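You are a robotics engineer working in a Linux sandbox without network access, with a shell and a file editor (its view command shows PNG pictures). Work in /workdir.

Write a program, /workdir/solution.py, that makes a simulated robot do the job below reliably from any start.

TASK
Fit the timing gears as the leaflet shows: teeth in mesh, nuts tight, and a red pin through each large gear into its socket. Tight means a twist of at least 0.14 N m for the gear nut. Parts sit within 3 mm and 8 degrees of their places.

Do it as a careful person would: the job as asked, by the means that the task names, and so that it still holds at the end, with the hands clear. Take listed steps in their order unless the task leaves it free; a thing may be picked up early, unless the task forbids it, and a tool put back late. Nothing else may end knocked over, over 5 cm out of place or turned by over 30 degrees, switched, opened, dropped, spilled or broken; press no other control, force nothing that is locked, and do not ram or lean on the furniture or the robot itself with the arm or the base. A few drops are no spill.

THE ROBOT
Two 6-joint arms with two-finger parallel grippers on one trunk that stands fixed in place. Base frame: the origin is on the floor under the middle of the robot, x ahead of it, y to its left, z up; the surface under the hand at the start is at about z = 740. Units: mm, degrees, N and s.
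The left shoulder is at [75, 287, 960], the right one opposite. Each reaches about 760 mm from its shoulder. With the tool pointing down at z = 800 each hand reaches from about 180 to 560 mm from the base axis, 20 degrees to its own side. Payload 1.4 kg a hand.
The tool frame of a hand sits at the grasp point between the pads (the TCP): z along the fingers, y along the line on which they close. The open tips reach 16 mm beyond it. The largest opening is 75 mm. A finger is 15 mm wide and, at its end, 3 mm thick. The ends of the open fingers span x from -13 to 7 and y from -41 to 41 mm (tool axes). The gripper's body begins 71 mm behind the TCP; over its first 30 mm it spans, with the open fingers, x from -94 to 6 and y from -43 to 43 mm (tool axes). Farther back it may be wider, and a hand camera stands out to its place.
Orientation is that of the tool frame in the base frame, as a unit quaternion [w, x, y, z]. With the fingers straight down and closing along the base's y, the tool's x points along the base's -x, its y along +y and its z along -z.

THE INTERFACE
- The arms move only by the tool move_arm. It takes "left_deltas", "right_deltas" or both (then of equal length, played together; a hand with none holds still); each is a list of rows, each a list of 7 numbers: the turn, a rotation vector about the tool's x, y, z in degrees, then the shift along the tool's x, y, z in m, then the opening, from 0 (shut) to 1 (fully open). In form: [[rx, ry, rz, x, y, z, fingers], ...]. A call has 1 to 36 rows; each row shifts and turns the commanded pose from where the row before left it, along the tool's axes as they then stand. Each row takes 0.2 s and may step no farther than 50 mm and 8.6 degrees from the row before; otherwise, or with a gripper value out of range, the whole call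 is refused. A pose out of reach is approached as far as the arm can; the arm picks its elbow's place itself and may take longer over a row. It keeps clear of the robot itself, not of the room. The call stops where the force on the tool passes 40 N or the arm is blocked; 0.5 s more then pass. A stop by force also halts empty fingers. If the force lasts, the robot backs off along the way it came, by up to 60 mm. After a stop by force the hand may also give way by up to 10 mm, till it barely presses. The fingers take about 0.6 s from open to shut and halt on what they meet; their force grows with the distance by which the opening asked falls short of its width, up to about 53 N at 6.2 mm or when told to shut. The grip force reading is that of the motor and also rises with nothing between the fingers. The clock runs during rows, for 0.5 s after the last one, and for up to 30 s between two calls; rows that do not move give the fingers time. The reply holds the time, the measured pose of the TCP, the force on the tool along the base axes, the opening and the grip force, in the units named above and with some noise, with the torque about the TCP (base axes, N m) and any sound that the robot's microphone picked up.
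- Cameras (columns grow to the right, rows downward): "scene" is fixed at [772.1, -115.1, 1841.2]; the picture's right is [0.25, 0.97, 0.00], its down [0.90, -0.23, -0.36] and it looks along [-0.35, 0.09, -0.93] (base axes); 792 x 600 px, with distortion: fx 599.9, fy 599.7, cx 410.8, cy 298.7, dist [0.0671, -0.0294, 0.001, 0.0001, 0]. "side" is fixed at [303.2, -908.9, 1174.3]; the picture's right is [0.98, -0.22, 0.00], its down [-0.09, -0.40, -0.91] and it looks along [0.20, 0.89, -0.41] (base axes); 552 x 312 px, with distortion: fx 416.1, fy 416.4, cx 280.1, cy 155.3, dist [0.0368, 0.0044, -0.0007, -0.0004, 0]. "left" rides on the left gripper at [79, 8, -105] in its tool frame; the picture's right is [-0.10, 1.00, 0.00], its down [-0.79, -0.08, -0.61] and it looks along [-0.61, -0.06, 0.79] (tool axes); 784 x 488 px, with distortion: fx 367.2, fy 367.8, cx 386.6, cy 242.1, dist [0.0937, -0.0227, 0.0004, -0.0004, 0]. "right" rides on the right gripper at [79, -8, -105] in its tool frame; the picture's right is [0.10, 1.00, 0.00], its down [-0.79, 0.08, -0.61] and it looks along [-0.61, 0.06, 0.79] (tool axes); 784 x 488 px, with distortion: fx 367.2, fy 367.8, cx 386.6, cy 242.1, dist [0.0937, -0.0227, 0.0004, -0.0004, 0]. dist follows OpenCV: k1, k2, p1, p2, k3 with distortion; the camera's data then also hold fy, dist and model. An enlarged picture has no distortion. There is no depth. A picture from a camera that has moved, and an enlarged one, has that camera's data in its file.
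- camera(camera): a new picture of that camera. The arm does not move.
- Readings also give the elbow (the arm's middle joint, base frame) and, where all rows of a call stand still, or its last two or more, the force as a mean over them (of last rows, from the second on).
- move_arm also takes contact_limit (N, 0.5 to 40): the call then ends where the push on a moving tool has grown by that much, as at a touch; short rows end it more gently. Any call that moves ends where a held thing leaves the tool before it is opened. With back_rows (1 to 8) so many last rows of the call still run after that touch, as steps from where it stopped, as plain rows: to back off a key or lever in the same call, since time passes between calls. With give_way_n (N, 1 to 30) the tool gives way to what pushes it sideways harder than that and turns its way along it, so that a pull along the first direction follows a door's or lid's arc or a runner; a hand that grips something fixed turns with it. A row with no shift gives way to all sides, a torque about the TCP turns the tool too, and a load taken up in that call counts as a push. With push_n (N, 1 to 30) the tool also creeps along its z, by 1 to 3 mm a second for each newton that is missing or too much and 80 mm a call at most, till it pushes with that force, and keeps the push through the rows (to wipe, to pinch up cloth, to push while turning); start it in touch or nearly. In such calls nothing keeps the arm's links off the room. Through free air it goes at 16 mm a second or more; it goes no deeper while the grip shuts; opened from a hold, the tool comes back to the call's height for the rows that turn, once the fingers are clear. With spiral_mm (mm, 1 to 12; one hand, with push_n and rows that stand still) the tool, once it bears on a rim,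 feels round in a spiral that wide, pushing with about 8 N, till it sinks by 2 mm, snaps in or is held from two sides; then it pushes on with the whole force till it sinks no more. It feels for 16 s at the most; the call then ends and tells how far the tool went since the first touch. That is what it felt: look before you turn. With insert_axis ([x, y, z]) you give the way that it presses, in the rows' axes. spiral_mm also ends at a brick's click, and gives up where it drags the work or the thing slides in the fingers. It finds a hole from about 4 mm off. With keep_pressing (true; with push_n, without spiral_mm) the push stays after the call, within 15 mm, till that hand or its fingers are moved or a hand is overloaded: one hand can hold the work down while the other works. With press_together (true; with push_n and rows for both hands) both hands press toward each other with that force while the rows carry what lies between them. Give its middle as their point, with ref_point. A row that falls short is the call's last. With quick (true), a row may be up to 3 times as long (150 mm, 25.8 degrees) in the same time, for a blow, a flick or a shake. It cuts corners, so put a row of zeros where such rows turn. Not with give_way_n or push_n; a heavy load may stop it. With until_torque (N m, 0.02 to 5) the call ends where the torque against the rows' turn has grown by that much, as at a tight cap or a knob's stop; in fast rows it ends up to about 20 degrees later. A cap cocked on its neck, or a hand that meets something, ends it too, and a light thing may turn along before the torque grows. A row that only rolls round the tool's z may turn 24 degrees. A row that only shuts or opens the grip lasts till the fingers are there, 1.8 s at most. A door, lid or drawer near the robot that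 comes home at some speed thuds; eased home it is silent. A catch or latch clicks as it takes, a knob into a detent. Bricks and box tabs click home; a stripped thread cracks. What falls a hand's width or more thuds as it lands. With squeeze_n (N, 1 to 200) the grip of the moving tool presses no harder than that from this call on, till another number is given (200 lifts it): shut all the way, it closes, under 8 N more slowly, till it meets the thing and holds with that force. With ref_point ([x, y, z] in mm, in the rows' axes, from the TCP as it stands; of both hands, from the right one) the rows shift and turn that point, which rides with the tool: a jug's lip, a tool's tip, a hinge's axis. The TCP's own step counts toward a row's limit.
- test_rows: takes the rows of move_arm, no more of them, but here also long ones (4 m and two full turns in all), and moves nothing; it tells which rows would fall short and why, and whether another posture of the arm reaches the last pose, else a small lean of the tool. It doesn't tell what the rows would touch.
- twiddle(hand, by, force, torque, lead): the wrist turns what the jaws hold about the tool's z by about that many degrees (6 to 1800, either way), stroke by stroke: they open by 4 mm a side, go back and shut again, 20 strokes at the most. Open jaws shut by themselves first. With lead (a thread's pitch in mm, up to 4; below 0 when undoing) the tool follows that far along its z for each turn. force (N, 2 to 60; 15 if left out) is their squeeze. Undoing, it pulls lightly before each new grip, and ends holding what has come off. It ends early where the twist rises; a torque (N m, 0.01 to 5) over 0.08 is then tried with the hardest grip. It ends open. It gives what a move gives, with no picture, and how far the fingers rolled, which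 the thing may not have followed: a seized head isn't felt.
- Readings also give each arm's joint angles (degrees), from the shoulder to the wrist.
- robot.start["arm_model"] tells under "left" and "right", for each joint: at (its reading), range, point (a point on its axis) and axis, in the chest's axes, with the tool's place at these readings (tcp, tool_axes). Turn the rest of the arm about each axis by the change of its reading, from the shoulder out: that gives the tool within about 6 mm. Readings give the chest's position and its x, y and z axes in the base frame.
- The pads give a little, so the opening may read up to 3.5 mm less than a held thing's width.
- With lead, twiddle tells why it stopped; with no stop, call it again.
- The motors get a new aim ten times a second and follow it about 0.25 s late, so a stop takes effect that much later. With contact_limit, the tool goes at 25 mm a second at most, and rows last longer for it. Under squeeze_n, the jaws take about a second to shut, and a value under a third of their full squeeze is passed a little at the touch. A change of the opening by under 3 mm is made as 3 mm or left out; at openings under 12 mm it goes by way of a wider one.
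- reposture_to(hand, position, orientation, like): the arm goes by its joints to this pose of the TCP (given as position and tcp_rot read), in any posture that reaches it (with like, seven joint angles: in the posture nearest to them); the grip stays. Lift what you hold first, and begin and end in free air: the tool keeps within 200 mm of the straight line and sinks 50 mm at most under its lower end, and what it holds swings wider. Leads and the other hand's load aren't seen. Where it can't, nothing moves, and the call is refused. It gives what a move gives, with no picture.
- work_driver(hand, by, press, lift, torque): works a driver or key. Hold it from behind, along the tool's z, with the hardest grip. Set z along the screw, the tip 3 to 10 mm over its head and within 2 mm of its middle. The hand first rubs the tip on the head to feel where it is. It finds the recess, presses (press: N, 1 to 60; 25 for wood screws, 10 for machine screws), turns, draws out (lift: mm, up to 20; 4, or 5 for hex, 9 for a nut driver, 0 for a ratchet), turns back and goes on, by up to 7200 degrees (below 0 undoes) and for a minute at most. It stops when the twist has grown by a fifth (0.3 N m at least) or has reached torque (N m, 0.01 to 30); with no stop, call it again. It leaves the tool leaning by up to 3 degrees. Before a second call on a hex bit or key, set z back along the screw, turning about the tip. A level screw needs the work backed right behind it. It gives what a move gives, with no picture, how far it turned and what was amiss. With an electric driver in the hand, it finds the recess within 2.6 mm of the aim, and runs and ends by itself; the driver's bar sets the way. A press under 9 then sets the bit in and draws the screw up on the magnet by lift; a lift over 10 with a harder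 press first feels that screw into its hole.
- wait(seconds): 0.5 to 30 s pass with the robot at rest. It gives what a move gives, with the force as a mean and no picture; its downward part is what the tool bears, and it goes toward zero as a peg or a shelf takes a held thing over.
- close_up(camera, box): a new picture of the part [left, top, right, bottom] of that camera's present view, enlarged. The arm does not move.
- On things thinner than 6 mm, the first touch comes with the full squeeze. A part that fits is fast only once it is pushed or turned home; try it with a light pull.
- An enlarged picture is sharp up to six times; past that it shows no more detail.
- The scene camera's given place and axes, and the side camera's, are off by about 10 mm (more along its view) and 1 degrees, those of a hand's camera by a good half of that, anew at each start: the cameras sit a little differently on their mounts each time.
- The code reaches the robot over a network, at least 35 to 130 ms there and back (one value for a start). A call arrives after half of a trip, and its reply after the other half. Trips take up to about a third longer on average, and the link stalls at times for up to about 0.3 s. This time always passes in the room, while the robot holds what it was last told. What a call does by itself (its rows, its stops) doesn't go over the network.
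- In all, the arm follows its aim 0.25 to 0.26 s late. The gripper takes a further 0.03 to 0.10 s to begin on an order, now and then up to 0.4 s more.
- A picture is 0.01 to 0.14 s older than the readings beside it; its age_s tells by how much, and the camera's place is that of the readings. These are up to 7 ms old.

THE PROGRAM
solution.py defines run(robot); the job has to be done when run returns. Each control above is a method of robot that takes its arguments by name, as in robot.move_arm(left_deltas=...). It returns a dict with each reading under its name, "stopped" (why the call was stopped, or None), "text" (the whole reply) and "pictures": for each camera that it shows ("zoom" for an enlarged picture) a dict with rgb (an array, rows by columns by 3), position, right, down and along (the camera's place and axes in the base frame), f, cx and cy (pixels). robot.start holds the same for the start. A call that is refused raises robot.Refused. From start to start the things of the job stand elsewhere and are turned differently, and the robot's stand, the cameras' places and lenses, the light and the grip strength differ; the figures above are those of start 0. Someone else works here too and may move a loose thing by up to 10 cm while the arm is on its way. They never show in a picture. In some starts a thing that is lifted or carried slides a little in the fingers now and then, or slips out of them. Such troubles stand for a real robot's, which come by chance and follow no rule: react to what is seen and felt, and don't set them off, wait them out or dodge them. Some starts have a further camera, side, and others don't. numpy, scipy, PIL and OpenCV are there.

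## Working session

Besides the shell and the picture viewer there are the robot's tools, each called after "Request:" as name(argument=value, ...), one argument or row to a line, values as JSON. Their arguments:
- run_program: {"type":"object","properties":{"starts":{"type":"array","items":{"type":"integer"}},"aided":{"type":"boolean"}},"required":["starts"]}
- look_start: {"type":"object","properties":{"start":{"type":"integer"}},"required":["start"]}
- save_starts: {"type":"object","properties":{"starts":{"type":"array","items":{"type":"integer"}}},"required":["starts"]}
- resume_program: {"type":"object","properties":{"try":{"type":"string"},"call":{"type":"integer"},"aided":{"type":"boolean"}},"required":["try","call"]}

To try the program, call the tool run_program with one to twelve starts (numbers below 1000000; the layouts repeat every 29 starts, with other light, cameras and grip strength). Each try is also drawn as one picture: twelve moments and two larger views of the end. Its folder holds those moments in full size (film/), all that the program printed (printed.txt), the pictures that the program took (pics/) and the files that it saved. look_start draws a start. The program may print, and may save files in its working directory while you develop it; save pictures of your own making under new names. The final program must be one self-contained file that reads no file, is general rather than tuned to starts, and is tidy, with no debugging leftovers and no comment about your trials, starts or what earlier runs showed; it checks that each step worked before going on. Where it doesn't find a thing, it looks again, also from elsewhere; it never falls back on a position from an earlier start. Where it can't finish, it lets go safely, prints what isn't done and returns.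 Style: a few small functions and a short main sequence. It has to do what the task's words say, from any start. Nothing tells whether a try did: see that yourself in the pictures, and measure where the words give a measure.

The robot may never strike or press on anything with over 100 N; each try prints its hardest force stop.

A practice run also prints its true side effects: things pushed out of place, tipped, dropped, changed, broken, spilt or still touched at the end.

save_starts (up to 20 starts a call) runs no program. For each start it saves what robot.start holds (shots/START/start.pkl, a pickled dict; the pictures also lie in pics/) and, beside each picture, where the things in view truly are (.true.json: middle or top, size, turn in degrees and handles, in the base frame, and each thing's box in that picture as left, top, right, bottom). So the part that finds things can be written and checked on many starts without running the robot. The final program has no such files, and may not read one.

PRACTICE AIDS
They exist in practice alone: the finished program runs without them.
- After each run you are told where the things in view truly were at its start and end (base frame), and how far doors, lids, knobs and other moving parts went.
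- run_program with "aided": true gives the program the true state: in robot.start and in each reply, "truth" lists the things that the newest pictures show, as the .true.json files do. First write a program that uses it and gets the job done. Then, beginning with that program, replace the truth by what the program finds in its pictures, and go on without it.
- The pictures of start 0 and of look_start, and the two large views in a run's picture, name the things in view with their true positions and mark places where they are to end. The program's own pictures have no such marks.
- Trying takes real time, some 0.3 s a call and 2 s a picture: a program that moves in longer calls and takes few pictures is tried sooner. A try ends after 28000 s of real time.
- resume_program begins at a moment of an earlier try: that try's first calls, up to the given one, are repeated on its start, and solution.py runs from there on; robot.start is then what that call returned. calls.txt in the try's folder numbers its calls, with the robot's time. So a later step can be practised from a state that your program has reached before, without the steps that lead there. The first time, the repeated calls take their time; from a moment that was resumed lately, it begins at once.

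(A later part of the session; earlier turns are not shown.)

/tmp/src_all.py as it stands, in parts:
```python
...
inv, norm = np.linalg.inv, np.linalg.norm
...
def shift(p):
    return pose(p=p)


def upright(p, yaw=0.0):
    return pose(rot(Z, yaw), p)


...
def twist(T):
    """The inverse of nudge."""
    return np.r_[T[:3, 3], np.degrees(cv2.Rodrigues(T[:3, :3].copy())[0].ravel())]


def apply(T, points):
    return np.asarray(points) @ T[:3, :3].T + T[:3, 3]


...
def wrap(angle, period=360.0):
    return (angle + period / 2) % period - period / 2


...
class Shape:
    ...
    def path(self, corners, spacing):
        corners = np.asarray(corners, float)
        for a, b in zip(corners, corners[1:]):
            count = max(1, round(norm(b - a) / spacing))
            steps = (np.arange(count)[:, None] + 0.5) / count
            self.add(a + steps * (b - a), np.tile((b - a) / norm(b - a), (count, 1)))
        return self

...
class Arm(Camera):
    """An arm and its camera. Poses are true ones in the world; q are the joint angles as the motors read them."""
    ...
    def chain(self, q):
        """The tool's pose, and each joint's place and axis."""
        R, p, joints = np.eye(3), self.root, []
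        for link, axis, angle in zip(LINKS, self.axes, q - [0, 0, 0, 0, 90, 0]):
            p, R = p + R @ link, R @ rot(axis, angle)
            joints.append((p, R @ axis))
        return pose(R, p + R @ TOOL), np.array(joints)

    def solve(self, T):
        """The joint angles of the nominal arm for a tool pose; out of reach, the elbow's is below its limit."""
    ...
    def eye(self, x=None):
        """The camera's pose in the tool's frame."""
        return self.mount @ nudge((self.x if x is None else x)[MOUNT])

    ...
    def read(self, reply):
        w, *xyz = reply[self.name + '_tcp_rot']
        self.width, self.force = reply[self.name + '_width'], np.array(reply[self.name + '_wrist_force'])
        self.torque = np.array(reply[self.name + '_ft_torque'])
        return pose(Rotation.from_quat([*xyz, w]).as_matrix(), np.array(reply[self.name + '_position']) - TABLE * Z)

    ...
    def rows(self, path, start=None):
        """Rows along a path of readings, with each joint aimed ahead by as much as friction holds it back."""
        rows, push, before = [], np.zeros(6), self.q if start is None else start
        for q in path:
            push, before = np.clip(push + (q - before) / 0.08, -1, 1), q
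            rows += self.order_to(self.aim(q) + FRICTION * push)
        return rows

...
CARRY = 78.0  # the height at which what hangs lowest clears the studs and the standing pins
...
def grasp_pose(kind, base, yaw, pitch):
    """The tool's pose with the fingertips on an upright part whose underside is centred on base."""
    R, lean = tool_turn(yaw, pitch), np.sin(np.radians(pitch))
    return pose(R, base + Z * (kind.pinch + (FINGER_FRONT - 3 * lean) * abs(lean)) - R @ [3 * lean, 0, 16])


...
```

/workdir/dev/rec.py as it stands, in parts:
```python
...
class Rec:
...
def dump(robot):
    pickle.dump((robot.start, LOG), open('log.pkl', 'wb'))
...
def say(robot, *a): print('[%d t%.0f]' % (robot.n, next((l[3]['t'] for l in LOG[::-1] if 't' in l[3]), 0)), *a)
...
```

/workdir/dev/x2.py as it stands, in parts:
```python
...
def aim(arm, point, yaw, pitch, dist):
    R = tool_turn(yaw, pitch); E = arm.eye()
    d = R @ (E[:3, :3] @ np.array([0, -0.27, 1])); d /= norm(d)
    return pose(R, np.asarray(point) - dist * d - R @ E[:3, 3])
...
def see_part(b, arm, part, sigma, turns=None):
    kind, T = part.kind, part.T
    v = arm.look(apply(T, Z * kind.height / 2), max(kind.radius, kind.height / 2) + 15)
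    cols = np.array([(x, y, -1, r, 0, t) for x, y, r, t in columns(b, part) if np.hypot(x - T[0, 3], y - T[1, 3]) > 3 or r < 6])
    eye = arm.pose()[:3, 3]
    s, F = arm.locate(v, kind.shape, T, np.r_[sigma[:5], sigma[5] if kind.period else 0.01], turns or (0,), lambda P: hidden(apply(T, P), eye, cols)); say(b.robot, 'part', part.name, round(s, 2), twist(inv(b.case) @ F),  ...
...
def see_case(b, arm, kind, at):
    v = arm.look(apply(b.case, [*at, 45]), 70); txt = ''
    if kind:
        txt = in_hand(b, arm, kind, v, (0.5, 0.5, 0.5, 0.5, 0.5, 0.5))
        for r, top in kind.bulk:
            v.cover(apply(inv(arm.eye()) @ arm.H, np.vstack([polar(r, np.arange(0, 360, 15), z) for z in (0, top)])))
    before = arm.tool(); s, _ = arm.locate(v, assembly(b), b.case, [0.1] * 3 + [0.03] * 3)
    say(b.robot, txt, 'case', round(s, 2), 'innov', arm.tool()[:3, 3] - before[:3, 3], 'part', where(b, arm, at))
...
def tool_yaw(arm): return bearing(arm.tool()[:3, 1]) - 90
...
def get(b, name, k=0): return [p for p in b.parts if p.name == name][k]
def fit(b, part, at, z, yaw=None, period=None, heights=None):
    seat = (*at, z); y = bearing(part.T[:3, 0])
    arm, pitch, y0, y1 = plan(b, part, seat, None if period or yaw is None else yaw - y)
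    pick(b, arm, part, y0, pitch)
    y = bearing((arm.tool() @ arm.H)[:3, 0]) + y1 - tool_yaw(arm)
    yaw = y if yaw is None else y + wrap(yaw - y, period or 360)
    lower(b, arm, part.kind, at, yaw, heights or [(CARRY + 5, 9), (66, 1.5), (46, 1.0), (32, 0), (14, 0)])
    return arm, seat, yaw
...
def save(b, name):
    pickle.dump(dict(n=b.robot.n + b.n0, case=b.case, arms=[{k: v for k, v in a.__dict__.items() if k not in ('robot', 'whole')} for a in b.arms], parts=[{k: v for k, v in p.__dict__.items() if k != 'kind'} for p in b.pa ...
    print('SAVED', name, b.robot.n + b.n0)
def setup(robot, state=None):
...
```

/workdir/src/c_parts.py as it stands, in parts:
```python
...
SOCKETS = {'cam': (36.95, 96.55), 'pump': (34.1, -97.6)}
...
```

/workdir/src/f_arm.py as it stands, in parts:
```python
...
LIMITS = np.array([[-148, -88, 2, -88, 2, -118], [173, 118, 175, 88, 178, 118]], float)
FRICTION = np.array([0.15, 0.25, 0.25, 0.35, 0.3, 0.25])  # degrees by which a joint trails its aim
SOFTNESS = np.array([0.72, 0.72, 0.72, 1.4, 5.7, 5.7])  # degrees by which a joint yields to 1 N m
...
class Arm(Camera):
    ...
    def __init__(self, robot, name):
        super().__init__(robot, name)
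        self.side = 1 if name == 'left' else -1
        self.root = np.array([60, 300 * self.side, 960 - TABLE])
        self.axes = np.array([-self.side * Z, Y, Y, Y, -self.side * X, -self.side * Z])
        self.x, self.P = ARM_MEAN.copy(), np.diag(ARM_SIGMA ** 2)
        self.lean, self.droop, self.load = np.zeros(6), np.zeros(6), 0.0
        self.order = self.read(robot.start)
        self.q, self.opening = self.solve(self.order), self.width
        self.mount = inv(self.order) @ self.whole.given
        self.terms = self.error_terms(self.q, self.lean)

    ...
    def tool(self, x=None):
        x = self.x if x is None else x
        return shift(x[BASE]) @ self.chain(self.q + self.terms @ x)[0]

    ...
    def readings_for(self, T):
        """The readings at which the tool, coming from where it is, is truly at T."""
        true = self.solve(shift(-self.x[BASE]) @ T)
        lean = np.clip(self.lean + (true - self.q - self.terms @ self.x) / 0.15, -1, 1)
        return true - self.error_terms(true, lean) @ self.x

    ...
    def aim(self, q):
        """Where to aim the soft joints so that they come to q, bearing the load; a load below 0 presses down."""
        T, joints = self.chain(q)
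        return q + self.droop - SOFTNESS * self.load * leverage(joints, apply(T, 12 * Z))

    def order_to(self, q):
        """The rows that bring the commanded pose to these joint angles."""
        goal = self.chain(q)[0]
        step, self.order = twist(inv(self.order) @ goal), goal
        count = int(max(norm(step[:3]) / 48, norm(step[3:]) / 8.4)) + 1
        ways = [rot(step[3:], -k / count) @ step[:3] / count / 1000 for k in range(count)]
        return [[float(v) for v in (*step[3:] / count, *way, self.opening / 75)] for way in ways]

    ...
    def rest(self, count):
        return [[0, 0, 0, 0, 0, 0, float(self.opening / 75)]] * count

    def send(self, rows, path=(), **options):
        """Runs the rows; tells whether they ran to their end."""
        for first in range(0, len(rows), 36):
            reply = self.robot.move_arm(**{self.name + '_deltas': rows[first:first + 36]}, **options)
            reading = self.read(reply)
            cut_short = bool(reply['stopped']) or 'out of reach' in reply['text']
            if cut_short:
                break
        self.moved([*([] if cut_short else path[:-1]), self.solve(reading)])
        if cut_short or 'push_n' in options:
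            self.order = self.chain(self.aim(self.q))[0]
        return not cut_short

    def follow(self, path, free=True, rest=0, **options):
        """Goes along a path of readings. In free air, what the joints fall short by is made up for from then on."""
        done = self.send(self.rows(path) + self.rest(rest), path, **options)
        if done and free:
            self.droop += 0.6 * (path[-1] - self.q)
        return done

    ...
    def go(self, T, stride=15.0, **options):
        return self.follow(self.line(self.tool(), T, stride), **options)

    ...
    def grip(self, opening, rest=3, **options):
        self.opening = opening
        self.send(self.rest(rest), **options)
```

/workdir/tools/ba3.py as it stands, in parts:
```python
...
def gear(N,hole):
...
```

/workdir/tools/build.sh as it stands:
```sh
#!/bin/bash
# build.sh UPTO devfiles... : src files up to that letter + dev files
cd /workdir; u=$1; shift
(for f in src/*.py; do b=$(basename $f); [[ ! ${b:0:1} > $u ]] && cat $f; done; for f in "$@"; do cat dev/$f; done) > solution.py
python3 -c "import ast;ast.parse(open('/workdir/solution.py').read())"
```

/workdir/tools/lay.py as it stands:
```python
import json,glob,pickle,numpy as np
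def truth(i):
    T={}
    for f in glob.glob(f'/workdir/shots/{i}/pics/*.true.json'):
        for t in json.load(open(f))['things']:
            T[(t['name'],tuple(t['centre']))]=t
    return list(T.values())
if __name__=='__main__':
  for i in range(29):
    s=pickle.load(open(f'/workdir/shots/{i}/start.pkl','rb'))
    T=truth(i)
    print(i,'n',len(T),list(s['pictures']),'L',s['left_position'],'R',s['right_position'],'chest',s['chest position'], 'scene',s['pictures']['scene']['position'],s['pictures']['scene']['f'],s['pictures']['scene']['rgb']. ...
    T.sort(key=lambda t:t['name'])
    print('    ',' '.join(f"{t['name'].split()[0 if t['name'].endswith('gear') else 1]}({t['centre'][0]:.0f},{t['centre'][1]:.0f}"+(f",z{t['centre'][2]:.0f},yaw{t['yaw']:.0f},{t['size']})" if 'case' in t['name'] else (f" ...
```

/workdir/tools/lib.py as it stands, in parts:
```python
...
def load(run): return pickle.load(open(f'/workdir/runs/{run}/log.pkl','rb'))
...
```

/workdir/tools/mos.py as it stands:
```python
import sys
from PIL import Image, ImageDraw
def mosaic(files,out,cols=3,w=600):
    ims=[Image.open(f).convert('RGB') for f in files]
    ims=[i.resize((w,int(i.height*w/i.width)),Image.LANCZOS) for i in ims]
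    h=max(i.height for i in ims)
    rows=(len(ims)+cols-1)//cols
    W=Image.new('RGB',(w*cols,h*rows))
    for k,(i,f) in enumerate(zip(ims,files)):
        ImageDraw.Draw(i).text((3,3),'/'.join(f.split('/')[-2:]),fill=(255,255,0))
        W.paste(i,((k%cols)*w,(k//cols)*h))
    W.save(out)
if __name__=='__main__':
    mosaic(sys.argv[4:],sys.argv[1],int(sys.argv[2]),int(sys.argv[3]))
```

```bash
cd /workdir; cat > tools/servo2.py <<'E'
from lib import *
class Rb: pass
for run in sys.argv[1:]:
    s,L=load(run); r=Rb(); r.start=s; arm=Arm(r,'right'); print(run); prev=None
    for name,tag,k,rep,dt in L:
        if isinstance(tag,tuple):
            p=np.array(tag[1]); q=arm.solve(arm.read(rep)); last=p[-1]-(p[-2] if len(p)>1 else 0)
            if tag[0]=='eased': last=p[-1]-p[0]
            print('%-7s'%tag[0],'cmd-q',p[-1]-q,'mm',arm.chain(q)[0][:3,3]-arm.chain(p[-1])[0][:3,3],'F',arm.force,'' if tag[0]=='rest' else last)
E
cd tools; python3 servo2.py 016_start0 016_start3 | cut -c1-170
```

```text
016_start0
come    cmd-q [-0.04  0.47 -0.65 -0.1  -0.08 -0.13] mm [-2.64 -1.39  0.24] F [-0.8  0.4  0.9] [ 3.5   2.1  -0.91 -0.85  0.    0.05]
abrupt  cmd-q [-0.42 -0.39 -0.25  0.11 -0.26 -0.36] mm [-2.54  2.11 -4.46] F [ 1.9  1.7 -0.1] [-0.8  -2.28  4.69 -2.42 -0.34 -0.72]
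rest    cmd-q [-0.41 -0.39 -0.31  0.16 -0.25 -0.36] mm [-2.54  2.01 -4.66] F [1.2 0.7 0. ] 
eased   cmd-q [-0.31 -0.57  0.4  -0.37 -0.19 -0.16] mm [-1.34  1.81 -2.86] F [1.5 0.8 0.1] [-0.8  -2.28  4.69 -2.42 -0.34 -0.72]
rest    cmd-q [-0.3  -0.55  0.38 -0.36 -0.19 -0.15] mm [-1.34  1.71 -2.86] F [1.1 0.6 0.5] 
abrupt  cmd-q [-0.34  0.4  -0.46 -0.1  -0.16 -0.04] mm [-3.14  0.91  0.64] F [0.7 0.1 0.5] [-1.34  1.18 -1.16 -0.04 -0.57 -1.22]
rest    cmd-q [-0.34  0.4  -0.46  0.   -0.2  -0.04] mm [-2.74  1.11  0.74] F [-1.5 -0.6 -0.7] 
eased   cmd-q [-0.44  0.43 -0.66  0.15 -0.37 -0.21] mm [-3.24  1.31  0.04] F [ 0.1 -0.2 -0.3] [-1.34  1.18 -1.16 -0.04 -0.57 -1.22]
rest    cmd-q [-0.43  0.41 -0.63  0.14 -0.36 -0.2 ] mm [-3.14  1.31  0.04] F [-1.5 -1.3 -0.1] 
abrupt  cmd-q [-0.3   0.45 -0.32  0.19 -0.16  0.03] mm [-1.34  1.61  2.14] F [0.1 0.1 1.2] [-1.34  0.6   0.18 -0.8  -0.57 -1.22]
rest    cmd-q [-0.28  0.44 -0.3   0.18 -0.16  0.05] mm [-1.24  1.51  2.14] F [ 0.   0.4 -0.3] 
eased   cmd-q [-0.2   0.34 -0.19 -0.12 -0.32 -0.09] mm [-1.34  0.11  1.64] F [-0.8 -0.8  0.5] [-1.34  0.6   0.18 -0.8  -0.57 -1.22]
rest    cmd-q [-0.2   0.34 -0.19 -0.12 -0.32 -0.09] mm [-1.34  0.11  1.64] F [-0.7 -0.4 -0.1] 
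abrupt  cmd-q [-0.08 -0.37 -0.12  0.06 -0.2   0.22] mm [-0.54 -0.39 -3.66] F [3.1 2.4 0.3] [ 0.31 -1.1   4.2  -3.09  0.13  0.28]
rest    cmd-q [-0.01 -0.4  -0.19  0.13 -0.2   0.15] mm [-0.24 -0.89 -4.16] F [1.2 1.  0.6] 
eased   cmd-q [-0.18 -0.41  0.17 -0.2  -0.25  0.13] mm [-0.74  0.41 -2.66] F [1.2 1.1 0.2] [ 0.31 -1.1   4.2  -3.09  0.13  0.28]
rest    cmd-q [-0.12 -0.37  0.04 -0.1  -0.22  0.19] mm [-0.64 -0.09 -2.96] F [0.4 0.9 0.6] 
abrupt  cmd-q [-0.08  0.51 -0.33  0.4  -0.1  -0.1 ] mm [0.26 0.71 2.84] F [0.7 0.2 0. ] [-0.43  2.11 -4.88  2.76 -0.18 -0.39]
rest    cmd-q [-0.13  0.48 -0.28  0.38 -0.12 -0.14] mm [0.16 1.11 2.84] F [-1.4 -1.  -0.7] 
eased   cmd-q [-0.07  0.41 -0.75  0.66 -0.14 -0.11] mm [-0.44  0.01 -0.06] F [-3.8 -2.   0.3] [-0.43  2.11 -4.88  2.76 -0.18 -0.39]
rest    cmd-q [-0.14  0.38 -0.65  0.6  -0.17 -0.18] mm [-0.64  0.61  0.14] F [-1.  -0.3  0.1] 
abrupt  cmd-q [ 0.07 -0.29 -0.54  0.43 -0.06  0.23] mm [-0.34 -1.29 -4.86] F [1.8 1.  0.1] [ 0.62 -2.56  2.99 -0.43  0.26  0.56]
rest    cmd-q [ 0.07 -0.3  -0.57  0.47 -0.06  0.23] mm [-0.34 -1.29 -5.06] F [ 0.8  0.6 -0.9] 
eased   cmd-q [-0.02 -0.28 -0.14  0.16 -0.02  0.13] mm [-0.24 -0.09 -2.86] F [ 1.2  0.4 -0.3] [ 0.62 -2.56  2.99 -0.43  0.26  0.56]
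rest    cmd-q [-0.02 -0.3  -0.14  0.18 -0.02  0.13] mm [-0.14 -0.09 -3.06] F [ 0.6 -0.5  0. ] 
arc0    cmd-q [-0.35  0.94 -1.4   0.74 -0.64 -0.33] mm [-2.5   0.01  0.84] F [-1.  -1.  -0.4] [-0.3   2.34 -4.26  4.82 -1.87 -8.11]
rest    cmd-q [-0.3   0.86 -1.25  0.61 -0.52 -0.29] mm [-2.4   0.01  0.94] F [-1.1  0.  -0.5] 
arc0    cmd-q [ 0.13  0.9  -1.44  0.9   0.11  0.39] mm [-0.74 -1.71  0.74] F [-2.1 -1.9 -0.4] [ 0.27  2.54 -4.63  5.12  1.68  8.17]
rest    cmd-q [ 0.13  1.11 -1.78  1.22  0.1   0.54] mm [-0.64 -1.71  0.94] F [-1.1 -1.4 -0.3] 
arc0    cmd-q [-0.3  -0.15 -0.14 -0.34 -0.17 -0.26] mm [-3.04  0.71 -2.36] F [ 0.1  0.4 -0.1] [-0.59 -0.21  0.38 -0.49 -3.4  -7.34]
rest    cmd-q [-0.28 -0.16 -0.13 -0.35 -0.17 -0.24] mm [-2.94  0.61 -2.36] F [ 0.7  0.8 -0.7] 
arc1    cmd-q [-0.3   0.84 -1.27  0.62 -0.39 -0.21] mm [-2.6   0.31  0.74] F [-2.6 -1.3  0. ] [-0.09  0.79 -1.45  1.61 -0.55 -2.61]
rest    cmd-q [-0.31  0.82 -1.2   0.56 -0.39 -0.22] mm [-2.6   0.41  0.94] F [-1.9 -0.5  0.3] 
arc1    cmd-q [ 0.13  0.82 -1.12  0.46  0.11  0.22] mm [-1.24 -1.91  1.44] F [-1.8 -1.  -0.4] [ 0.06  0.65 -1.19  1.29  0.36  1.97]
rest    cmd-q [ 0.12  0.8  -1.06  0.41  0.11  0.21] mm [-1.24 -1.81  1.54] F [-0.9 -0.3 -0.4] 
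arc1    cmd-q [-0.19  0.32 -1.1   0.41 -0.13 -0.38] mm [-3.44 -0.39 -2.96] F [2.3 1.  0.3] [-0.19 -0.04  0.07 -0.08 -1.09 -2.35]
rest    cmd-q [-0.18  0.35 -1.2   0.47 -0.13 -0.38] mm [-3.54 -0.49 -3.16] F [0.4 0.4 0.3] 
016_start3
come    cmd-q [ 0.13  0.49 -0.77  0.2   0.18  0.01] mm [-1.64 -1.69  0.04] F [-1.5 -1.5 -1.3] [ 3.51  2.1  -0.91 -0.85  0.    0.06]
abrupt  cmd-q [-0.17 -0.41 -0.25 -0.05  0.02 -0.18] mm [-2.34  0.51 -4.76] F [0.9 0.8 0.4] [-0.8  -2.28  4.69 -2.42 -0.34 -0.72]
rest    cmd-q [-0.2  -0.55 -0.04 -0.29 -0.07 -0.21] mm [-2.44  0.41 -4.96] F [0.6 0.3 0. ] 
eased   cmd-q [-0.06 -0.57  0.49 -0.4  -0.02 -0.16] mm [-0.24  0.51 -2.46] F [0.9 0.7 0.3] [-0.8  -2.28  4.69 -2.42 -0.34 -0.72]
rest    cmd-q [-0.06 -0.57  0.49 -0.4  -0.02 -0.16] mm [-0.24  0.51 -2.46] F [ 0.3  1.1 -0.1] 
abrupt  cmd-q [-0.08  0.32  0.07 -0.4  -0.03 -0.04] mm [-1.24  0.01  2.54] F [-1.  -0.6 -1. ] [-1.34  1.18 -1.16 -0.04 -0.57 -1.22]
rest    cmd-q [-0.06  0.32  0.09 -0.41 -0.04 -0.13] mm [-1.14 -0.09  2.64] F [-0.7 -0.5 -0.6] 
eased   cmd-q [-0.19  0.06  0.24 -0.34 -0.2  -0.22] mm [-0.84  0.91  1.44] F [-0.8 -0.7  0.4] [-1.34  1.18 -1.16 -0.04 -0.57 -1.22]
rest    cmd-q [-0.19  0.06  0.24 -0.34 -0.2  -0.22] mm [-0.84  0.91  1.44] F [-1.2 -0.5 -0.9] 
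abrupt  cmd-q [-0.42  0.12  0.64 -0.53 -0.13 -0.35] mm [-1.14  3.41  3.94] F [0.8 0.3 1.5] [-1.34  0.6   0.18 -0.8  -0.57 -1.22]
rest    cmd-q [-0.41  0.13  0.6  -0.5  -0.12 -0.34] mm [-1.14  3.31  3.84] F [-0.7 -0.3 -0.1] 
eased   cmd-q [-0.2   0.11  0.37 -0.31 -0.27 -0.22] mm [-0.14  1.21  2.64] F [-0.8 -1.2 -0.1] [-1.34  0.6   0.18 -0.8  -0.57 -1.22]
rest    cmd-q [-0.2   0.11  0.37 -0.31 -0.27 -0.22] mm [-0.14  1.21  2.64] F [-0.3 -0.4 -0.1] 
abrupt  cmd-q [ 0.04 -0.64  0.57 -0.59 -0.14  0.07] mm [ 0.06 -0.89 -2.76] F [0.8 1.3 0. ] [ 0.31 -1.1   4.2  -3.09  0.13  0.28]
rest    cmd-q [ 0.08 -0.7   0.64 -0.68  0.02  0.08] mm [-0.04 -0.89 -2.96] F [0.3 0.7 0.2] 
eased   cmd-q [ 0.03 -0.82  1.2  -0.79 -0.1   0.05] mm [ 1.56  0.31 -1.06] F [0.7 1.1 0.7] [ 0.31 -1.1   4.2  -3.09  0.13  0.28]
rest    cmd-q [ 0.03 -0.82  1.2  -0.79 -0.1   0.05] mm [ 1.56  0.31 -1.06] F [0.6 0.7 0.8] 
abrupt  cmd-q [ 0.05  0.37  0.15 -0.04 -0.01  0.01] mm [0.96 0.01 3.84] F [-2.2 -0.3 -0.8] [-0.43  2.11 -4.88  2.76 -0.18 -0.39]
rest    cmd-q [ 0.05  0.35  0.24 -0.13 -0.04 -0.13] mm [0.96 0.11 4.04] F [-1.6  0.7 -1.5] 
eased   cmd-q [ 0.01  0.28 -0.34  0.28 -0.1  -0.16] mm [-0.04 -0.29  0.74] F [-1.3 -0.6  1. ] [-0.43  2.11 -4.88  2.76 -0.18 -0.39]
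rest    cmd-q [ 0.01  0.28 -0.34  0.28 -0.1  -0.16] mm [-0.04 -0.29  0.74] F [-1.   0.  -0.8] 
abrupt  cmd-q [ 0.33 -0.72  0.13  0.1   0.14  0.19] mm [ 1.66 -1.99 -5.06] F [2.  1.8 0.6] [ 0.62 -2.56  2.99 -0.43  0.26  0.56]
rest    cmd-q [ 0.31 -0.83  0.3  -0.09  0.05  0.18] mm [ 1.56 -2.09 -5.26] F [ 1.   1.  -0.1] 
eased   cmd-q [ 0.26 -0.52  0.32 -0.15  0.18  0.11] mm [ 1.26 -1.29 -2.66] F [ 1.1  0.9 -0.4] [ 0.62 -2.56  2.99 -0.43  0.26  0.56]
rest    cmd-q [ 0.24 -0.51  0.29 -0.12  0.18  0.09] mm [ 1.16 -1.19 -2.76] F [2.2 1.2 0.2] 
arc0    cmd-q [-0.41  0.64 -0.79  0.6  -0.36 -0.37] mm [-1.7   2.01  1.54] F [ 2.4 -0.6  0.1] [-0.3   2.34 -4.26  4.82 -1.87 -8.11]
rest    cmd-q [-0.2   0.4  -0.37  0.24 -0.25 -0.3 ] mm [-0.9   0.71  1.44] F [-1.3 -0.7 -0.7] 
arc0    cmd-q [ 0.23  0.53 -0.67  0.22  0.33  0.55] mm [-0.74 -2.01  1.04] F [-2.2 -2.2 -1.7] [ 0.27  2.54 -4.63  5.12  1.68  8.17]
rest    cmd-q [ 0.22  0.53 -0.65  0.2   0.33  0.53] mm [-0.84 -1.91  1.14] F [-0.6 -1.5 -1. ] 
arc0    cmd-q [-0.16 -0.15 -0.2   0.   -0.35 -0.2 ] mm [-1.14 -0.09 -2.26] F [4.  2.5 0.3] [-0.59 -0.21  0.38 -0.49 -3.4  -7.34]
rest    cmd-q [-0.17 -0.24 -0.12 -0.08 -0.3  -0.11] mm [-1.34  0.01 -2.76] F [ 0.4 -0.1 -0.4] 
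arc1    cmd-q [-0.21  0.56 -0.6   0.19 -0.37 -0.11] mm [-1.5   0.01  1.54] F [-3.3 -1.5 -0.6] [-0.09  0.79 -1.45  1.61 -0.55 -2.61]
rest    cmd-q [-0.13  0.65 -0.71  0.27 -0.22 -0.06] mm [-1.4  -0.19  1.84] F [-1.2 -0.9  0.7] 
arc1    cmd-q [ 0.26  0.54 -0.71  0.15  0.26  0.45] mm [-0.84 -2.61  0.94] F [ 1.   0.8 -0.3] [ 0.06  0.65 -1.19  1.29  0.36  1.97]
rest    cmd-q [ 0.25  0.55 -0.74  0.17  0.25  0.44] mm [-0.94 -2.51  0.84] F [-0.9 -0.9 -0.6] 
arc1    cmd-q [-0.15  0.1  -0.74 -0.07 -0.3   0.03] mm [-3.24 -1.59 -3.26] F [-0.7 -0.4 -1. ] [-0.19 -0.04  0.07 -0.08 -1.09 -2.35]
rest    cmd-q [-0.14  0.21 -0.9   0.1  -0.36 -0.06] mm [-3.14 -1.69 -3.06] F [0.1 0.  0.3] 
```

```bash
cd /workdir; cat > tools/servo3.py <<'E'
from lib import *
class Rb: pass
for run in sys.argv[1:]:
    s,L=load(run); r=Rb(); r.start=s; arm=Arm(r,'right'); rows=[]; push=np.zeros(6); before=arm.q
    for name,tag,k,rep,dt in L:
        if isinstance(tag,tuple):
            p=np.array(tag[1]); q=arm.solve(arm.read(rep))
            for x in p: push=np.clip(push+(x-before)/0.25,-1,1); before=x
            if tag[0] in('eased','abrupt','arc0','arc1','come'):
                rows.append((tag[0],p[-1],q,push.copy()))
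    J=lambda q:np.stack([np.r_[(arm.chain(q+0.01*e)[0]-arm.chain(q)[0])[:3,3],twist(arm.chain(q+0.01*e)[0]@inv(arm.chain(q)[0]))[3:]]/0.01 for e in np.eye(6)],1)
    W=np.diag([1,1,1,4,4,4.])
    A=np.vstack([W@np.c_[J(p)*pu,np.eye(6)] for t,p,q,pu in rows]); y=np.concatenate([W@J(p)@(p-q) for t,p,q,pu in rows])
    x=np.linalg.lstsq(A,y,rcond=None)[0]; res=(y-A@x).reshape(-1,6)@inv(W)
    print(run,'fric',x[:6],'off',x[6:],'rms',res.std(0),'lag1',[round(np.corrcoef(res[1:,i],res[:-1,i])[0,1],2) for i in range(6)])
    if run==sys.argv[1] or run==sys.argv[2]:
        for r_,e in zip(rows,res): print('   ',r_[0],e)
E
cd tools; python3 servo3.py 016_start{0,3,1,2,4,5} | sed 's/np.float64//g' | cut -c1-220
```

```text
016_start0 fric [0.17 0.4  0.23 0.17 0.16 0.2 ] off [ 1.25 -0.04  1.16  0.15 -0.03 -0.09] rms [0.88 0.78 0.78 0.13 0.11 0.14] lag1 [(0.48), (0.44), (-0.08), (-0.2), (0.27), (0.24)]
    come [ 0.79 -0.24  0.47  0.07 -0.17  0.29]
    abrupt [ 0.54 -0.89  1.06  0.05 -0.07  0.06]
    eased [-0.65 -0.58 -0.55  0.07 -0.06 -0.04]
    abrupt [ 0.14 -0.68  0.08  0.   -0.09 -0.23]
    eased [ 0.24 -1.08  0.68  0.06  0.04 -0.09]
    abrupt [-1.01 -0.96 -0.51 -0.14  0.2  -0.26]
    eased [-1.01  0.54 -0.01  0.1   0.    0.02]
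    abrupt [-0.4  -0.08  0.25  0.07  0.05 -0.16]
    eased [-0.19 -0.88 -0.75  0.07  0.05 -0.16]
    abrupt [-1.98  0.07 -1.76 -0.25  0.25  0.13]
    eased [-1.28  0.77  1.14 -0.08  0.04  0.17]
    abrupt [ 0.05  0.11  1.51 -0.03 -0.03 -0.01]
    eased [-0.03 -1.08 -0.5  -0.17  0.05 -0.02]
    arc0 [0.68 0.86 0.19 0.3  0.13 0.12]
    arc0 [-0.    0.86  0.29 -0.05  0.03 -0.1 ]
    arc0 [ 1.22  0.26 -1.04 -0.   -0.23  0.01]
    arc1 [ 0.79  0.57  0.29  0.13 -0.01  0.01]
    arc1 [ 0.5   1.07 -0.41  0.01 -0.1   0.04]
    arc1 [ 1.6   1.35 -0.45 -0.22 -0.05  0.22]
016_start3 fric [0.2  0.41 0.16 0.07 0.25 0.22] off [ 0.32  0.39  0.63  0.08 -0.15 -0.02] rms [1.05 1.09 1.15 0.13 0.14 0.11] lag1 [(0.56), (0.41), (0.23), (0.45), (-0.04), (0.08)]
    come [ 1.36 -0.07  1.68  0.03 -0.07  0.16]
    abrupt [ 1.22  0.56  1.63  0.07 -0.22 -0.03]
    eased [-0.87  0.57 -0.68 -0.02 -0.01  0.09]
    abrupt [-0.29  0.26 -0.81 -0.09 -0.07 -0.11]
    eased [-0.68 -0.64  0.29 -0.   -0.05  0.02]
    abrupt [ 0.05 -2.86 -1.55 -0.19  0.02 -0.12]
    eased [-0.93 -0.65 -0.25  0.    0.07  0.04]
    abrupt [ 0.12 -0.13 -0.38  0.14 -0.12 -0.02]
    eased [-1.39 -1.33 -2.09 -0.02  0.06 -0.03]
    abrupt [-1.91  0.4  -1.96 -0.2   0.28  0.06]
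    eased [-0.9   0.7   1.14 -0.05  0.06  0.21]
    abrupt [-0.87  0.09  1.93 -0.08 -0.07  0.12]
    eased [-0.45 -0.6  -0.46 -0.22  0.01  0.1 ]
    arc0 [ 0.63 -1.55  0.28 -0.05  0.27 -0.01]
    arc0 [ 0.85  0.59  0.78  0.11 -0.15 -0.27]
    arc0 [ 0.28  0.77 -0.87  0.02  0.18  0.09]
    arc1 [ 0.44  0.45  0.28  0.11  0.11 -0.05]
    arc1 [ 0.95  1.19  0.88  0.19 -0.17 -0.14]
    arc1 [ 2.37  2.26  0.14  0.26 -0.1  -0.12]
016_start1 fric [0.2  0.38 0.17 0.17 0.17 0.22] off [ 0.46  0.24  0.29  0.12 -0.04  0.06] rms [0.69 0.75 0.8  0.09 0.11 0.13] lag1 [(0.37), (0.27), (0.03), (0.15), (-0.07), (-0.38)]
016_start2 fric [0.17 0.42 0.23 0.13 0.24 0.2 ] off [ 0.35  0.6   0.48  0.07 -0.01  0.16] rms [0.96 0.62 0.65 0.12 0.11 0.12] lag1 [(0.49), (0.24), (0.09), (-0.09), (0.25), (-0.34)]
016_start4 fric [0.18 0.36 0.11 0.06 0.1  0.23] off [ 0.24  0.61  0.76  0.01  0.06 -0.  ] rms [0.8  1.13 0.93 0.1  0.14 0.13] lag1 [(0.0), (0.36), (-0.3), (0.17), (0.07), (-0.29)]
016_start5 fric [0.11 0.38 0.15 0.13 0.15 0.22] off [ 0.77 -0.47  0.17  0.02 -0.2   0.01] rms [0.72 1.24 0.68 0.11 0.14 0.1 ] lag1 [(-0.03), (0.74), (-0.14), (0.14), (0.28), (-0.4)]
```

```bash
cd /workdir; ls runs/016_start1/pics; python3 tools/mos.py pics/a.png 3 660 runs/016_start{0,1,2,3,4,5}/pics/*_scene.png 2>&1 | tail -1; python3 - <<'E'
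import glob,sys
sys.path[:0]=['tools']
from mos import mosaic
mosaic([sorted(glob.glob(f'runs/016_start{i}/pics/*_scene.png'))[-1] for i in range(6)],'pics/a.png',3,660)
E
```

```text
000_left.json
000_left.png
000_right.json
000_right.png
000_scene.json
000_scene.png
000_side.json
000_side.png
004_scene.json
004_scene.png
005_zoom.json
005_zoom.png
006_zoom.json
006_zoom.png
007_zoom.json
007_zoom.png
008_zoom.json
008_zoom.png
009_zoom.json
009_zoom.png
010_zoom.json
010_zoom.png
011_zoom.json
011_zoom.png
012_zoom.json
012_zoom.png
```

View /workdir/pics/a.png

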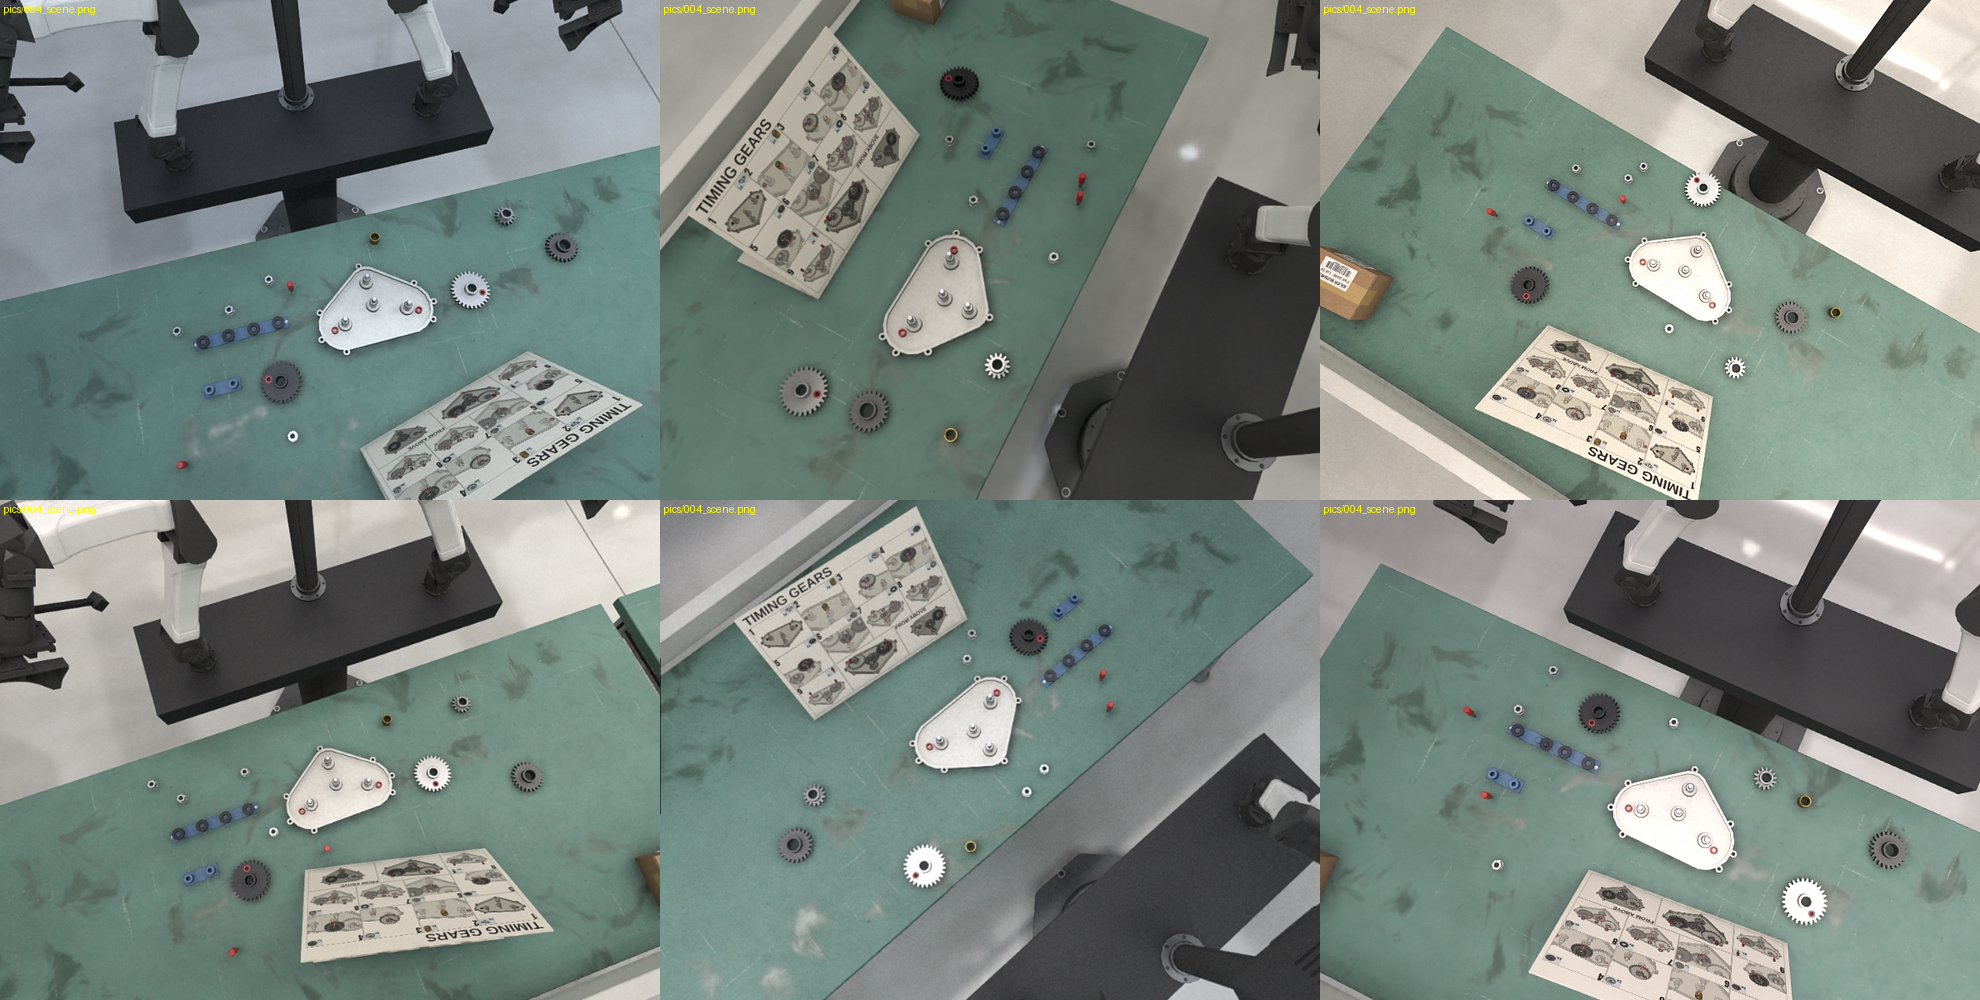

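```bash
cd /workdir; python3 - <<'E'
import pickle
s,L=pickle.load(open('runs/015_start0/log.pkl','rb'))
for l in L[-2:]:
    print(l[3].keys())
    for t in l[3].get('truth',[]):
        if 'nut' in t['name'] or 'case' in t['name'] or 'pin' in t['name']: print(t)
E
python3 - <<'E'
s=open('/workdir/src/f_arm.py').read()
s=s.replace("FRICTION = np.array([0.15, 0.25, 0.25, 0.35, 0.3, 0.25])","FRICTION = np.array([0.17, 0.38, 0.19, 0.14, 0.18, 0.21])")
s=s.replace("self.lean, self.droop, self.load = np.zeros(6), np.zeros(6), 0.0","self.lean, self.droop, self.load = np.zeros(6), np.zeros(3), 0.0")
s=s.replace("return q + self.droop - SOFTNESS","return q - SOFTNESS")
s=s.replace("        goal = self.chain(q)[0]\n","        goal = shift(self.droop) @ self.chain(q)[0]\n")
s=s.replace("self.order = self.chain(self.aim(self.q))[0]","self.order = reading")
s=s.replace("self.droop += 0.6 * (path[-1] - self.q)","self.droop += 0.3 * (self.chain(path[-1])[0] - self.chain(self.q)[0])[:3, 3]")
open('/workdir/src/f_arm.py','w').write(s)
E
sed -i 's/for a, d in zip(b.arms, S\[.arms.\]): a.__dict__.update(d)/for a, d in zip(b.arms, S["arms"]): a.__dict__.update(d); a.droop = a.droop[:3] * (len(a.droop) == 3)/' dev/x2.py
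sed -i "s/, (arm.droop - d0) \/ 0.6, SOFTNESS.*$/)/" dev/x2.py; grep -n "lifted" dev/x2.py
cat > dev/m1.py <<'E'
def run(robot):
    robot = Rec(robot)
    try:
        b = setup(robot, '/workdir/runs/015_start0/state_nut4.pkl'); L, R = b.arms; p = get(b, 'nut', 1); at = (0, 0); arm = R; kind = p.kind
        C = apply(b.case, [*at, 0]); z = 46.3; pitch = 24; arm.order = arm.chain(arm.q)[0]
        def arc(y0, y1, step):
            n = int(abs(y1 - y0) / step) + 1
            return [arm.readings_for(grasp_pose(kind, C + Z * z, y, pitch)) for y in np.linspace(y0, y1, n + 1)[1:]]
        for tq in (0.3, 0.45, 0.6):
            y = wrap(tool_yaw(arm)); arm.follow(arc(y, y, 1)); arm.grip(0)
            done = arm.follow(arc(y, y - 40, 2), free=False, until_torque=tq)
            say(robot, 'turn', tq, done, 'yaw', round(y, 1), round(tool_yaw(arm), 1), arm.force, arm.torque, arm.width, robot.last['stopped'], [l for l in robot.last['text'].split('\n') if 'sound' in l or 'hear' in l])
            arm.grip(31); p.T = upright(C + z * Z, tool_yaw(arm) + 60); see_part(b, arm, p, [0.2, 0.2, 2, 0.3, 0.3, 5])
        p.fitted = True; p.seat = np.array([0, 0, 46.]); arm.go(shift(60 * Z) @ arm.tool())
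        p = get(b, 'pin', 1); gear = get(b, 'pump'); at = tuple(apply(inv(b.case) @ gear.T, [27, 0, 0])[:2]); print(at, SOCKETS['pump'])
        arm, seat, yaw = fit(b, p, SOCKETS['pump'], 3.6, heights=[(CARRY + 5, 9), (50, 1.5), (33, 1.0)]); kind = p.kind; at = SOCKETS['pump']
        see_case(b, arm, kind, at); save(b, 'pin')
        arm.send(arm.rest(3), push_n=8, spiral_mm=4, insert_axis=[float(v) for v in -arm.order[2, :3]]); print(robot.last['text'].split('\n')[-4:])
        see_case(b, arm, kind, at); save(b, 'pin2')
    finally:
        dump(robot)
E
tools/build.sh g rec.py x2.py m1.py
```

```text
dict_keys(['stopped', 'text', '1.39 times; it has an f, cx and cy of its own', 'truth', 'pictures'])
{'name': 'timing pin', 'centre': [699.0, -402.0, 766.0], 'size': [14.0, 14.0, 52.0], 'yaw': -101.0, 'tilt': 0, 'foot_top_z': [740.0, 792.0]}
{'name': 'timing pin', 'centre': [396.0, -121.0, 766.0], 'size': [14.0, 14.0, 52.0], 'yaw': 157.0, 'tilt': 0, 'foot_top_z': [740.0, 792.0]}
{'name': 'gear nut', 'centre': [359.0, -167.0, 746.0], 'size': [21.0, 21.0, 13.0], 'yaw': 82.0, 'tilt': 0, 'foot_top_z': [740.0, 753.0]}
{'name': 'gear nut', 'centre': [480.0, 50.0, 793.0], 'size': [21.0, 21.0, 13.0], 'yaw': 61.0, 'tilt': 0, 'foot_top_z': [786.0, 799.0]}
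{'name': 'gear nut', 'centre': [703.0, -186.0, 746.0], 'size': [21.0, 21.0, 13.0], 'yaw': 102.0, 'tilt': 0, 'foot_top_z': [740.0, 753.0]}
{'name': 'gear nut', 'centre': [425.0, -386.0, 746.0], 'size': [21.0, 21.0, 13.0], 'yaw': 141.0, 'tilt': 0, 'foot_top_z': [740.0, 753.0]}
{'name': 'timing case', 'centre': [475.0, 52.0, 771.0], 'size': [282.0, 200.0, 62.0], 'yaw': -90.0, 'tilt': 0, 'foot_top_z': [740.0, 802.0]}
dict_keys(['stopped', 'text', '3.74 times; it has an f, cx and cy of its own', 'truth', 'pictures'])
{'name': 'timing pin', 'centre': [699.0, -402.0, 766.0], 'size': [14.0, 14.0, 52.0], 'yaw': -101.0, 'tilt': 0, 'foot_top_z': [740.0, 792.0]}
{'name': 'timing pin', 'centre': [396.0, -121.0, 766.0], 'size': [14.0, 14.0, 52.0], 'yaw': 157.0, 'tilt': 0, 'foot_top_z': [740.0, 792.0]}
{'name': 'gear nut', 'centre': [359.0, -167.0, 746.0], 'size': [21.0, 21.0, 13.0], 'yaw': 82.0, 'tilt': 0, 'foot_top_z': [740.0, 753.0]}
{'name': 'gear nut', 'centre': [480.0, 50.0, 793.0], 'size': [21.0, 21.0, 13.0], 'yaw': 61.0, 'tilt': 0, 'foot_top_z': [786.0, 799.0]}
{'name': 'gear nut', 'centre': [703.0, -186.0, 746.0], 'size': [21.0, 21.0, 13.0], 'yaw': 102.0, 'tilt': 0, 'foot_top_z': [740.0, 753.0]}
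{'name': 'gear nut', 'centre': [425.0, -386.0, 746.0], 'size': [21.0, 21.0, 13.0], 'yaw': 141.0, 'tilt': 0, 'foot_top_z': [740.0, 753.0]}
{'name': 'timing case', 'centre': [475.0, 52.0, 771.0], 'size': [282.0, 200.0, 62.0], 'yaw': -90.0, 'tilt': 0, 'foot_top_z': [740.0, 802.0]}
76:    goal = shift((CARRY - part.T[2, 3]) * Z) @ arm.tool(); arm.go(goal); say(robot, 'lifted', arm.tool()[:3, 3] - goal[:3, 3], arm.force)
```

Request:
resume_program(
  try="015_start0",
  call=434,
  aided=true,
)

```text
start 0: the program ran to its end; ended at 684 s after 40 calls; force stops 0; side effects: tg pin1 is still touched; picture: runs/017_start0/film.png
truly, at the start (base frame, mm): idler bush middle [323.0, 100.0, 752.0], turned 169.0 degrees; idler gear middle [454.0, 524.0, 752.0], turned 163.0 degrees; gear washer middle [465.0, -166.0, 754.0], turned -90.0 degrees; crank gear middle [344.0, 425.0, 752.0], turned -1.0 degrees; gear washer middle [465.0, -222.0, 754.0], turned -90.0 degrees; cam gear middle [501.0, 278.0, 752.0], turned 61.0 degrees; gear washer middle [465.0, -278.0, 754.0], turned -90.0 degrees; pump gear middle [591.0, -187.0, 752.0], turned -115.0 degrees; gear washer middle [465.0, -334.0, 754.0], turned -90.0 degrees; timing pin middle [699.0, -402.0, 766.0], turned -101.0 degrees; timing pin middle [396.0, -121.0, 766.0], turned 157.0 degrees; gear nut middle [359.0, -167.0, 746.0], turned 82.0 degrees; gear nut middle [407.0, -268.0, 746.0], turned 20.0 degrees; gear nut middle [703.0, -186.0, 746.0], turned 102.0 degrees; gear nut middle [425.0, -386.0, 746.0], turned 141.0 degrees; timing case middle [475.0, 52.0, 771.0], turned -90.0 degrees
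truly, at the end (base frame, mm): idler gear middle [480.0, 51.0, 770.0], turned 97.0 degrees; gear washer middle [506.0, 122.0, 784.0], turned -63.0 degrees; crank gear middle [424.0, 50.0, 770.0], turned -32.0 degrees; gear washer middle [480.0, 51.0, 784.0], turned -40.0 degrees; cam gear middle [506.0, 122.0, 770.0], turned 67.0 degrees; gear washer middle [507.0, -23.0, 784.0], turned -51.0 degrees; pump gear middle [507.0, -22.0, 770.0], turned -73.0 degrees; gear washer middle [424.0, 49.0, 784.0], turned -41.0 degrees; timing pin middle [699.0, -402.0, 766.0], turned -101.0 degrees; timing pin middle [515.0, -48.0, 774.0], turned 142.0 degrees; gear nut middle [359.0, -167.0, 746.0], turned 82.0 degrees; gear nut middle [480.0, 50.0, 793.0], turned 53.0 degrees; gear nut middle [703.0, -186.0, 746.0], turned 102.0 degrees; gear nut middle [425.0, -386.0, 746.0], turned 141.0 degrees; timing case middle [475.0, 52.0, 771.0], turned -90.0 degrees; leaflet middle [805.0, 168.0, 873.0], turned -77.0 degrees
was [ 0.    0.   46.3   0.    0.   90.12]
[8 t622] turn 0.45 False yaw 30.1 28.8 [0.7 0.9 1.6] [ 0.09  0.12 -0.05] 16.0 stopped in row 4 (right hand): the torque grew by the amount asked; the commanded pose is now the measured one []
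[10 t623] part nut 0.74 [-0.04  0.05 46.28 -0.16 -0.1  88.41] was [ 0.    0.   46.3   0.    0.   88.79]
[13 t629] turn 0.6 False yaw 28.6 21.6 [0.  0.5 1.3] [ 0.13 -0.02  0.16] 16.2 stopped in row 7 (right hand): the torque grew by the amount asked; the commanded pose is now the measured one []
[15 t630] part nut 0.78 [-0.03 -0.01 46.8  -0.1  -0.18 82.83] was [ 0.    0.   46.3   0.    0.   80.97]
(np.float64(34.19411587498858), np.float64(-97.67322026764063)) (34.1, -97.6)
[16 t632] plan pin 7.656343401289657 left (32, np.float64(-51.40664086603148), np.float64(-67.43111175102746))
[20 t648] part pin 0.79 [ -83.77 -173.62   -0.07   -0.01    0.02  157.  ] was [ -83.9 -171.1    0.     0.     0.   157. ]
[22 t650] part pin 0.73 [ -83.69 -173.67   -0.09   -0.02    0.04  157.  ] was [ -83.77 -173.62   -0.07   -0.01    0.02  157.  ]
[23 t651] down [-0.45  0.85 -0.98]
[24 t653] gripped 12.8 53.0 [-0.62  1.19 -1.85] [-0.1  1.8 -0.1]
[25 t655] lifted [-0.61  1.   -1.43] [ 1.8 -1.2  0.4]
[26 t655] hand 0.51 [-1.76  0.97  0.49  0.52  0.34 -0.  ] world [ 396.54 -123.42   76.32   -0.17    0.72  156.96]
[28 t656] hand 0.56 [-0.05  0.12 -0.06  0.1   0.07 -0.  ] case 0.78 innov [ 1.07  2.39 -0.57] part [  0.35   4.39  79.87   0.47  -0.2  141.18]
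[30 t658] hand 0.59 [-0.04  0.06 -0.04  0.08 -0.   -0.  ] case 0.61 innov [-0.31  0.09  0.01] part [ -2.44  -0.94  50.11   0.21  -0.21 140.65]
[32 t660] z 50 part [  0.04   0.49  49.33   0.15   0.01 140.83] F [ 1.9 -0.8 -0.2] None
[34 t661] hand 0.50 [ 0.16 -0.14 -0.03 -0.09  0.01  0.  ] case 0.62 innov [ 0.34  0.61 -0.04] part [  0.01   1.69  30.32   0.14  -0.34 140.77]
[37 t664] z 33 part [ -0.16  -0.45  31.94   0.05  -0.22 140.6 ] F [ 0.8 -0.3 -1. ] None
[38 t664] hand 0.53 [ 0.19 -0.11  0.06 -0.01 -0.08 -0.  ] case 0.6 innov [-0.76 -0.36 -0.4 ] part [ -0.95   0.15  31.12   0.06  -0.23 140.58]
SAVED pin 472
["left joints allow a turn about the tool's z of: [80.0, -150.0]", 'the left tool went since the first touch: [0.3, 0.3, -0.5]', 'chest position: [-0.1, 0.1, 960.0]', 'chest axes: [[1.0, 0.0, 0.0002], [0.0, 1.0, 0.0], [-0.0002, 0.0, 1.0]]']
[40 t684] hand 0.35 [-0.07  0.19  0.32 -0.14 -0.17 -0.  ] case 0.6 innov [ 0.4  -0.13  1.23] part [  2.02  -5.16   6.67  -0.97   3.44 140.19]
SAVED pin2 474
```

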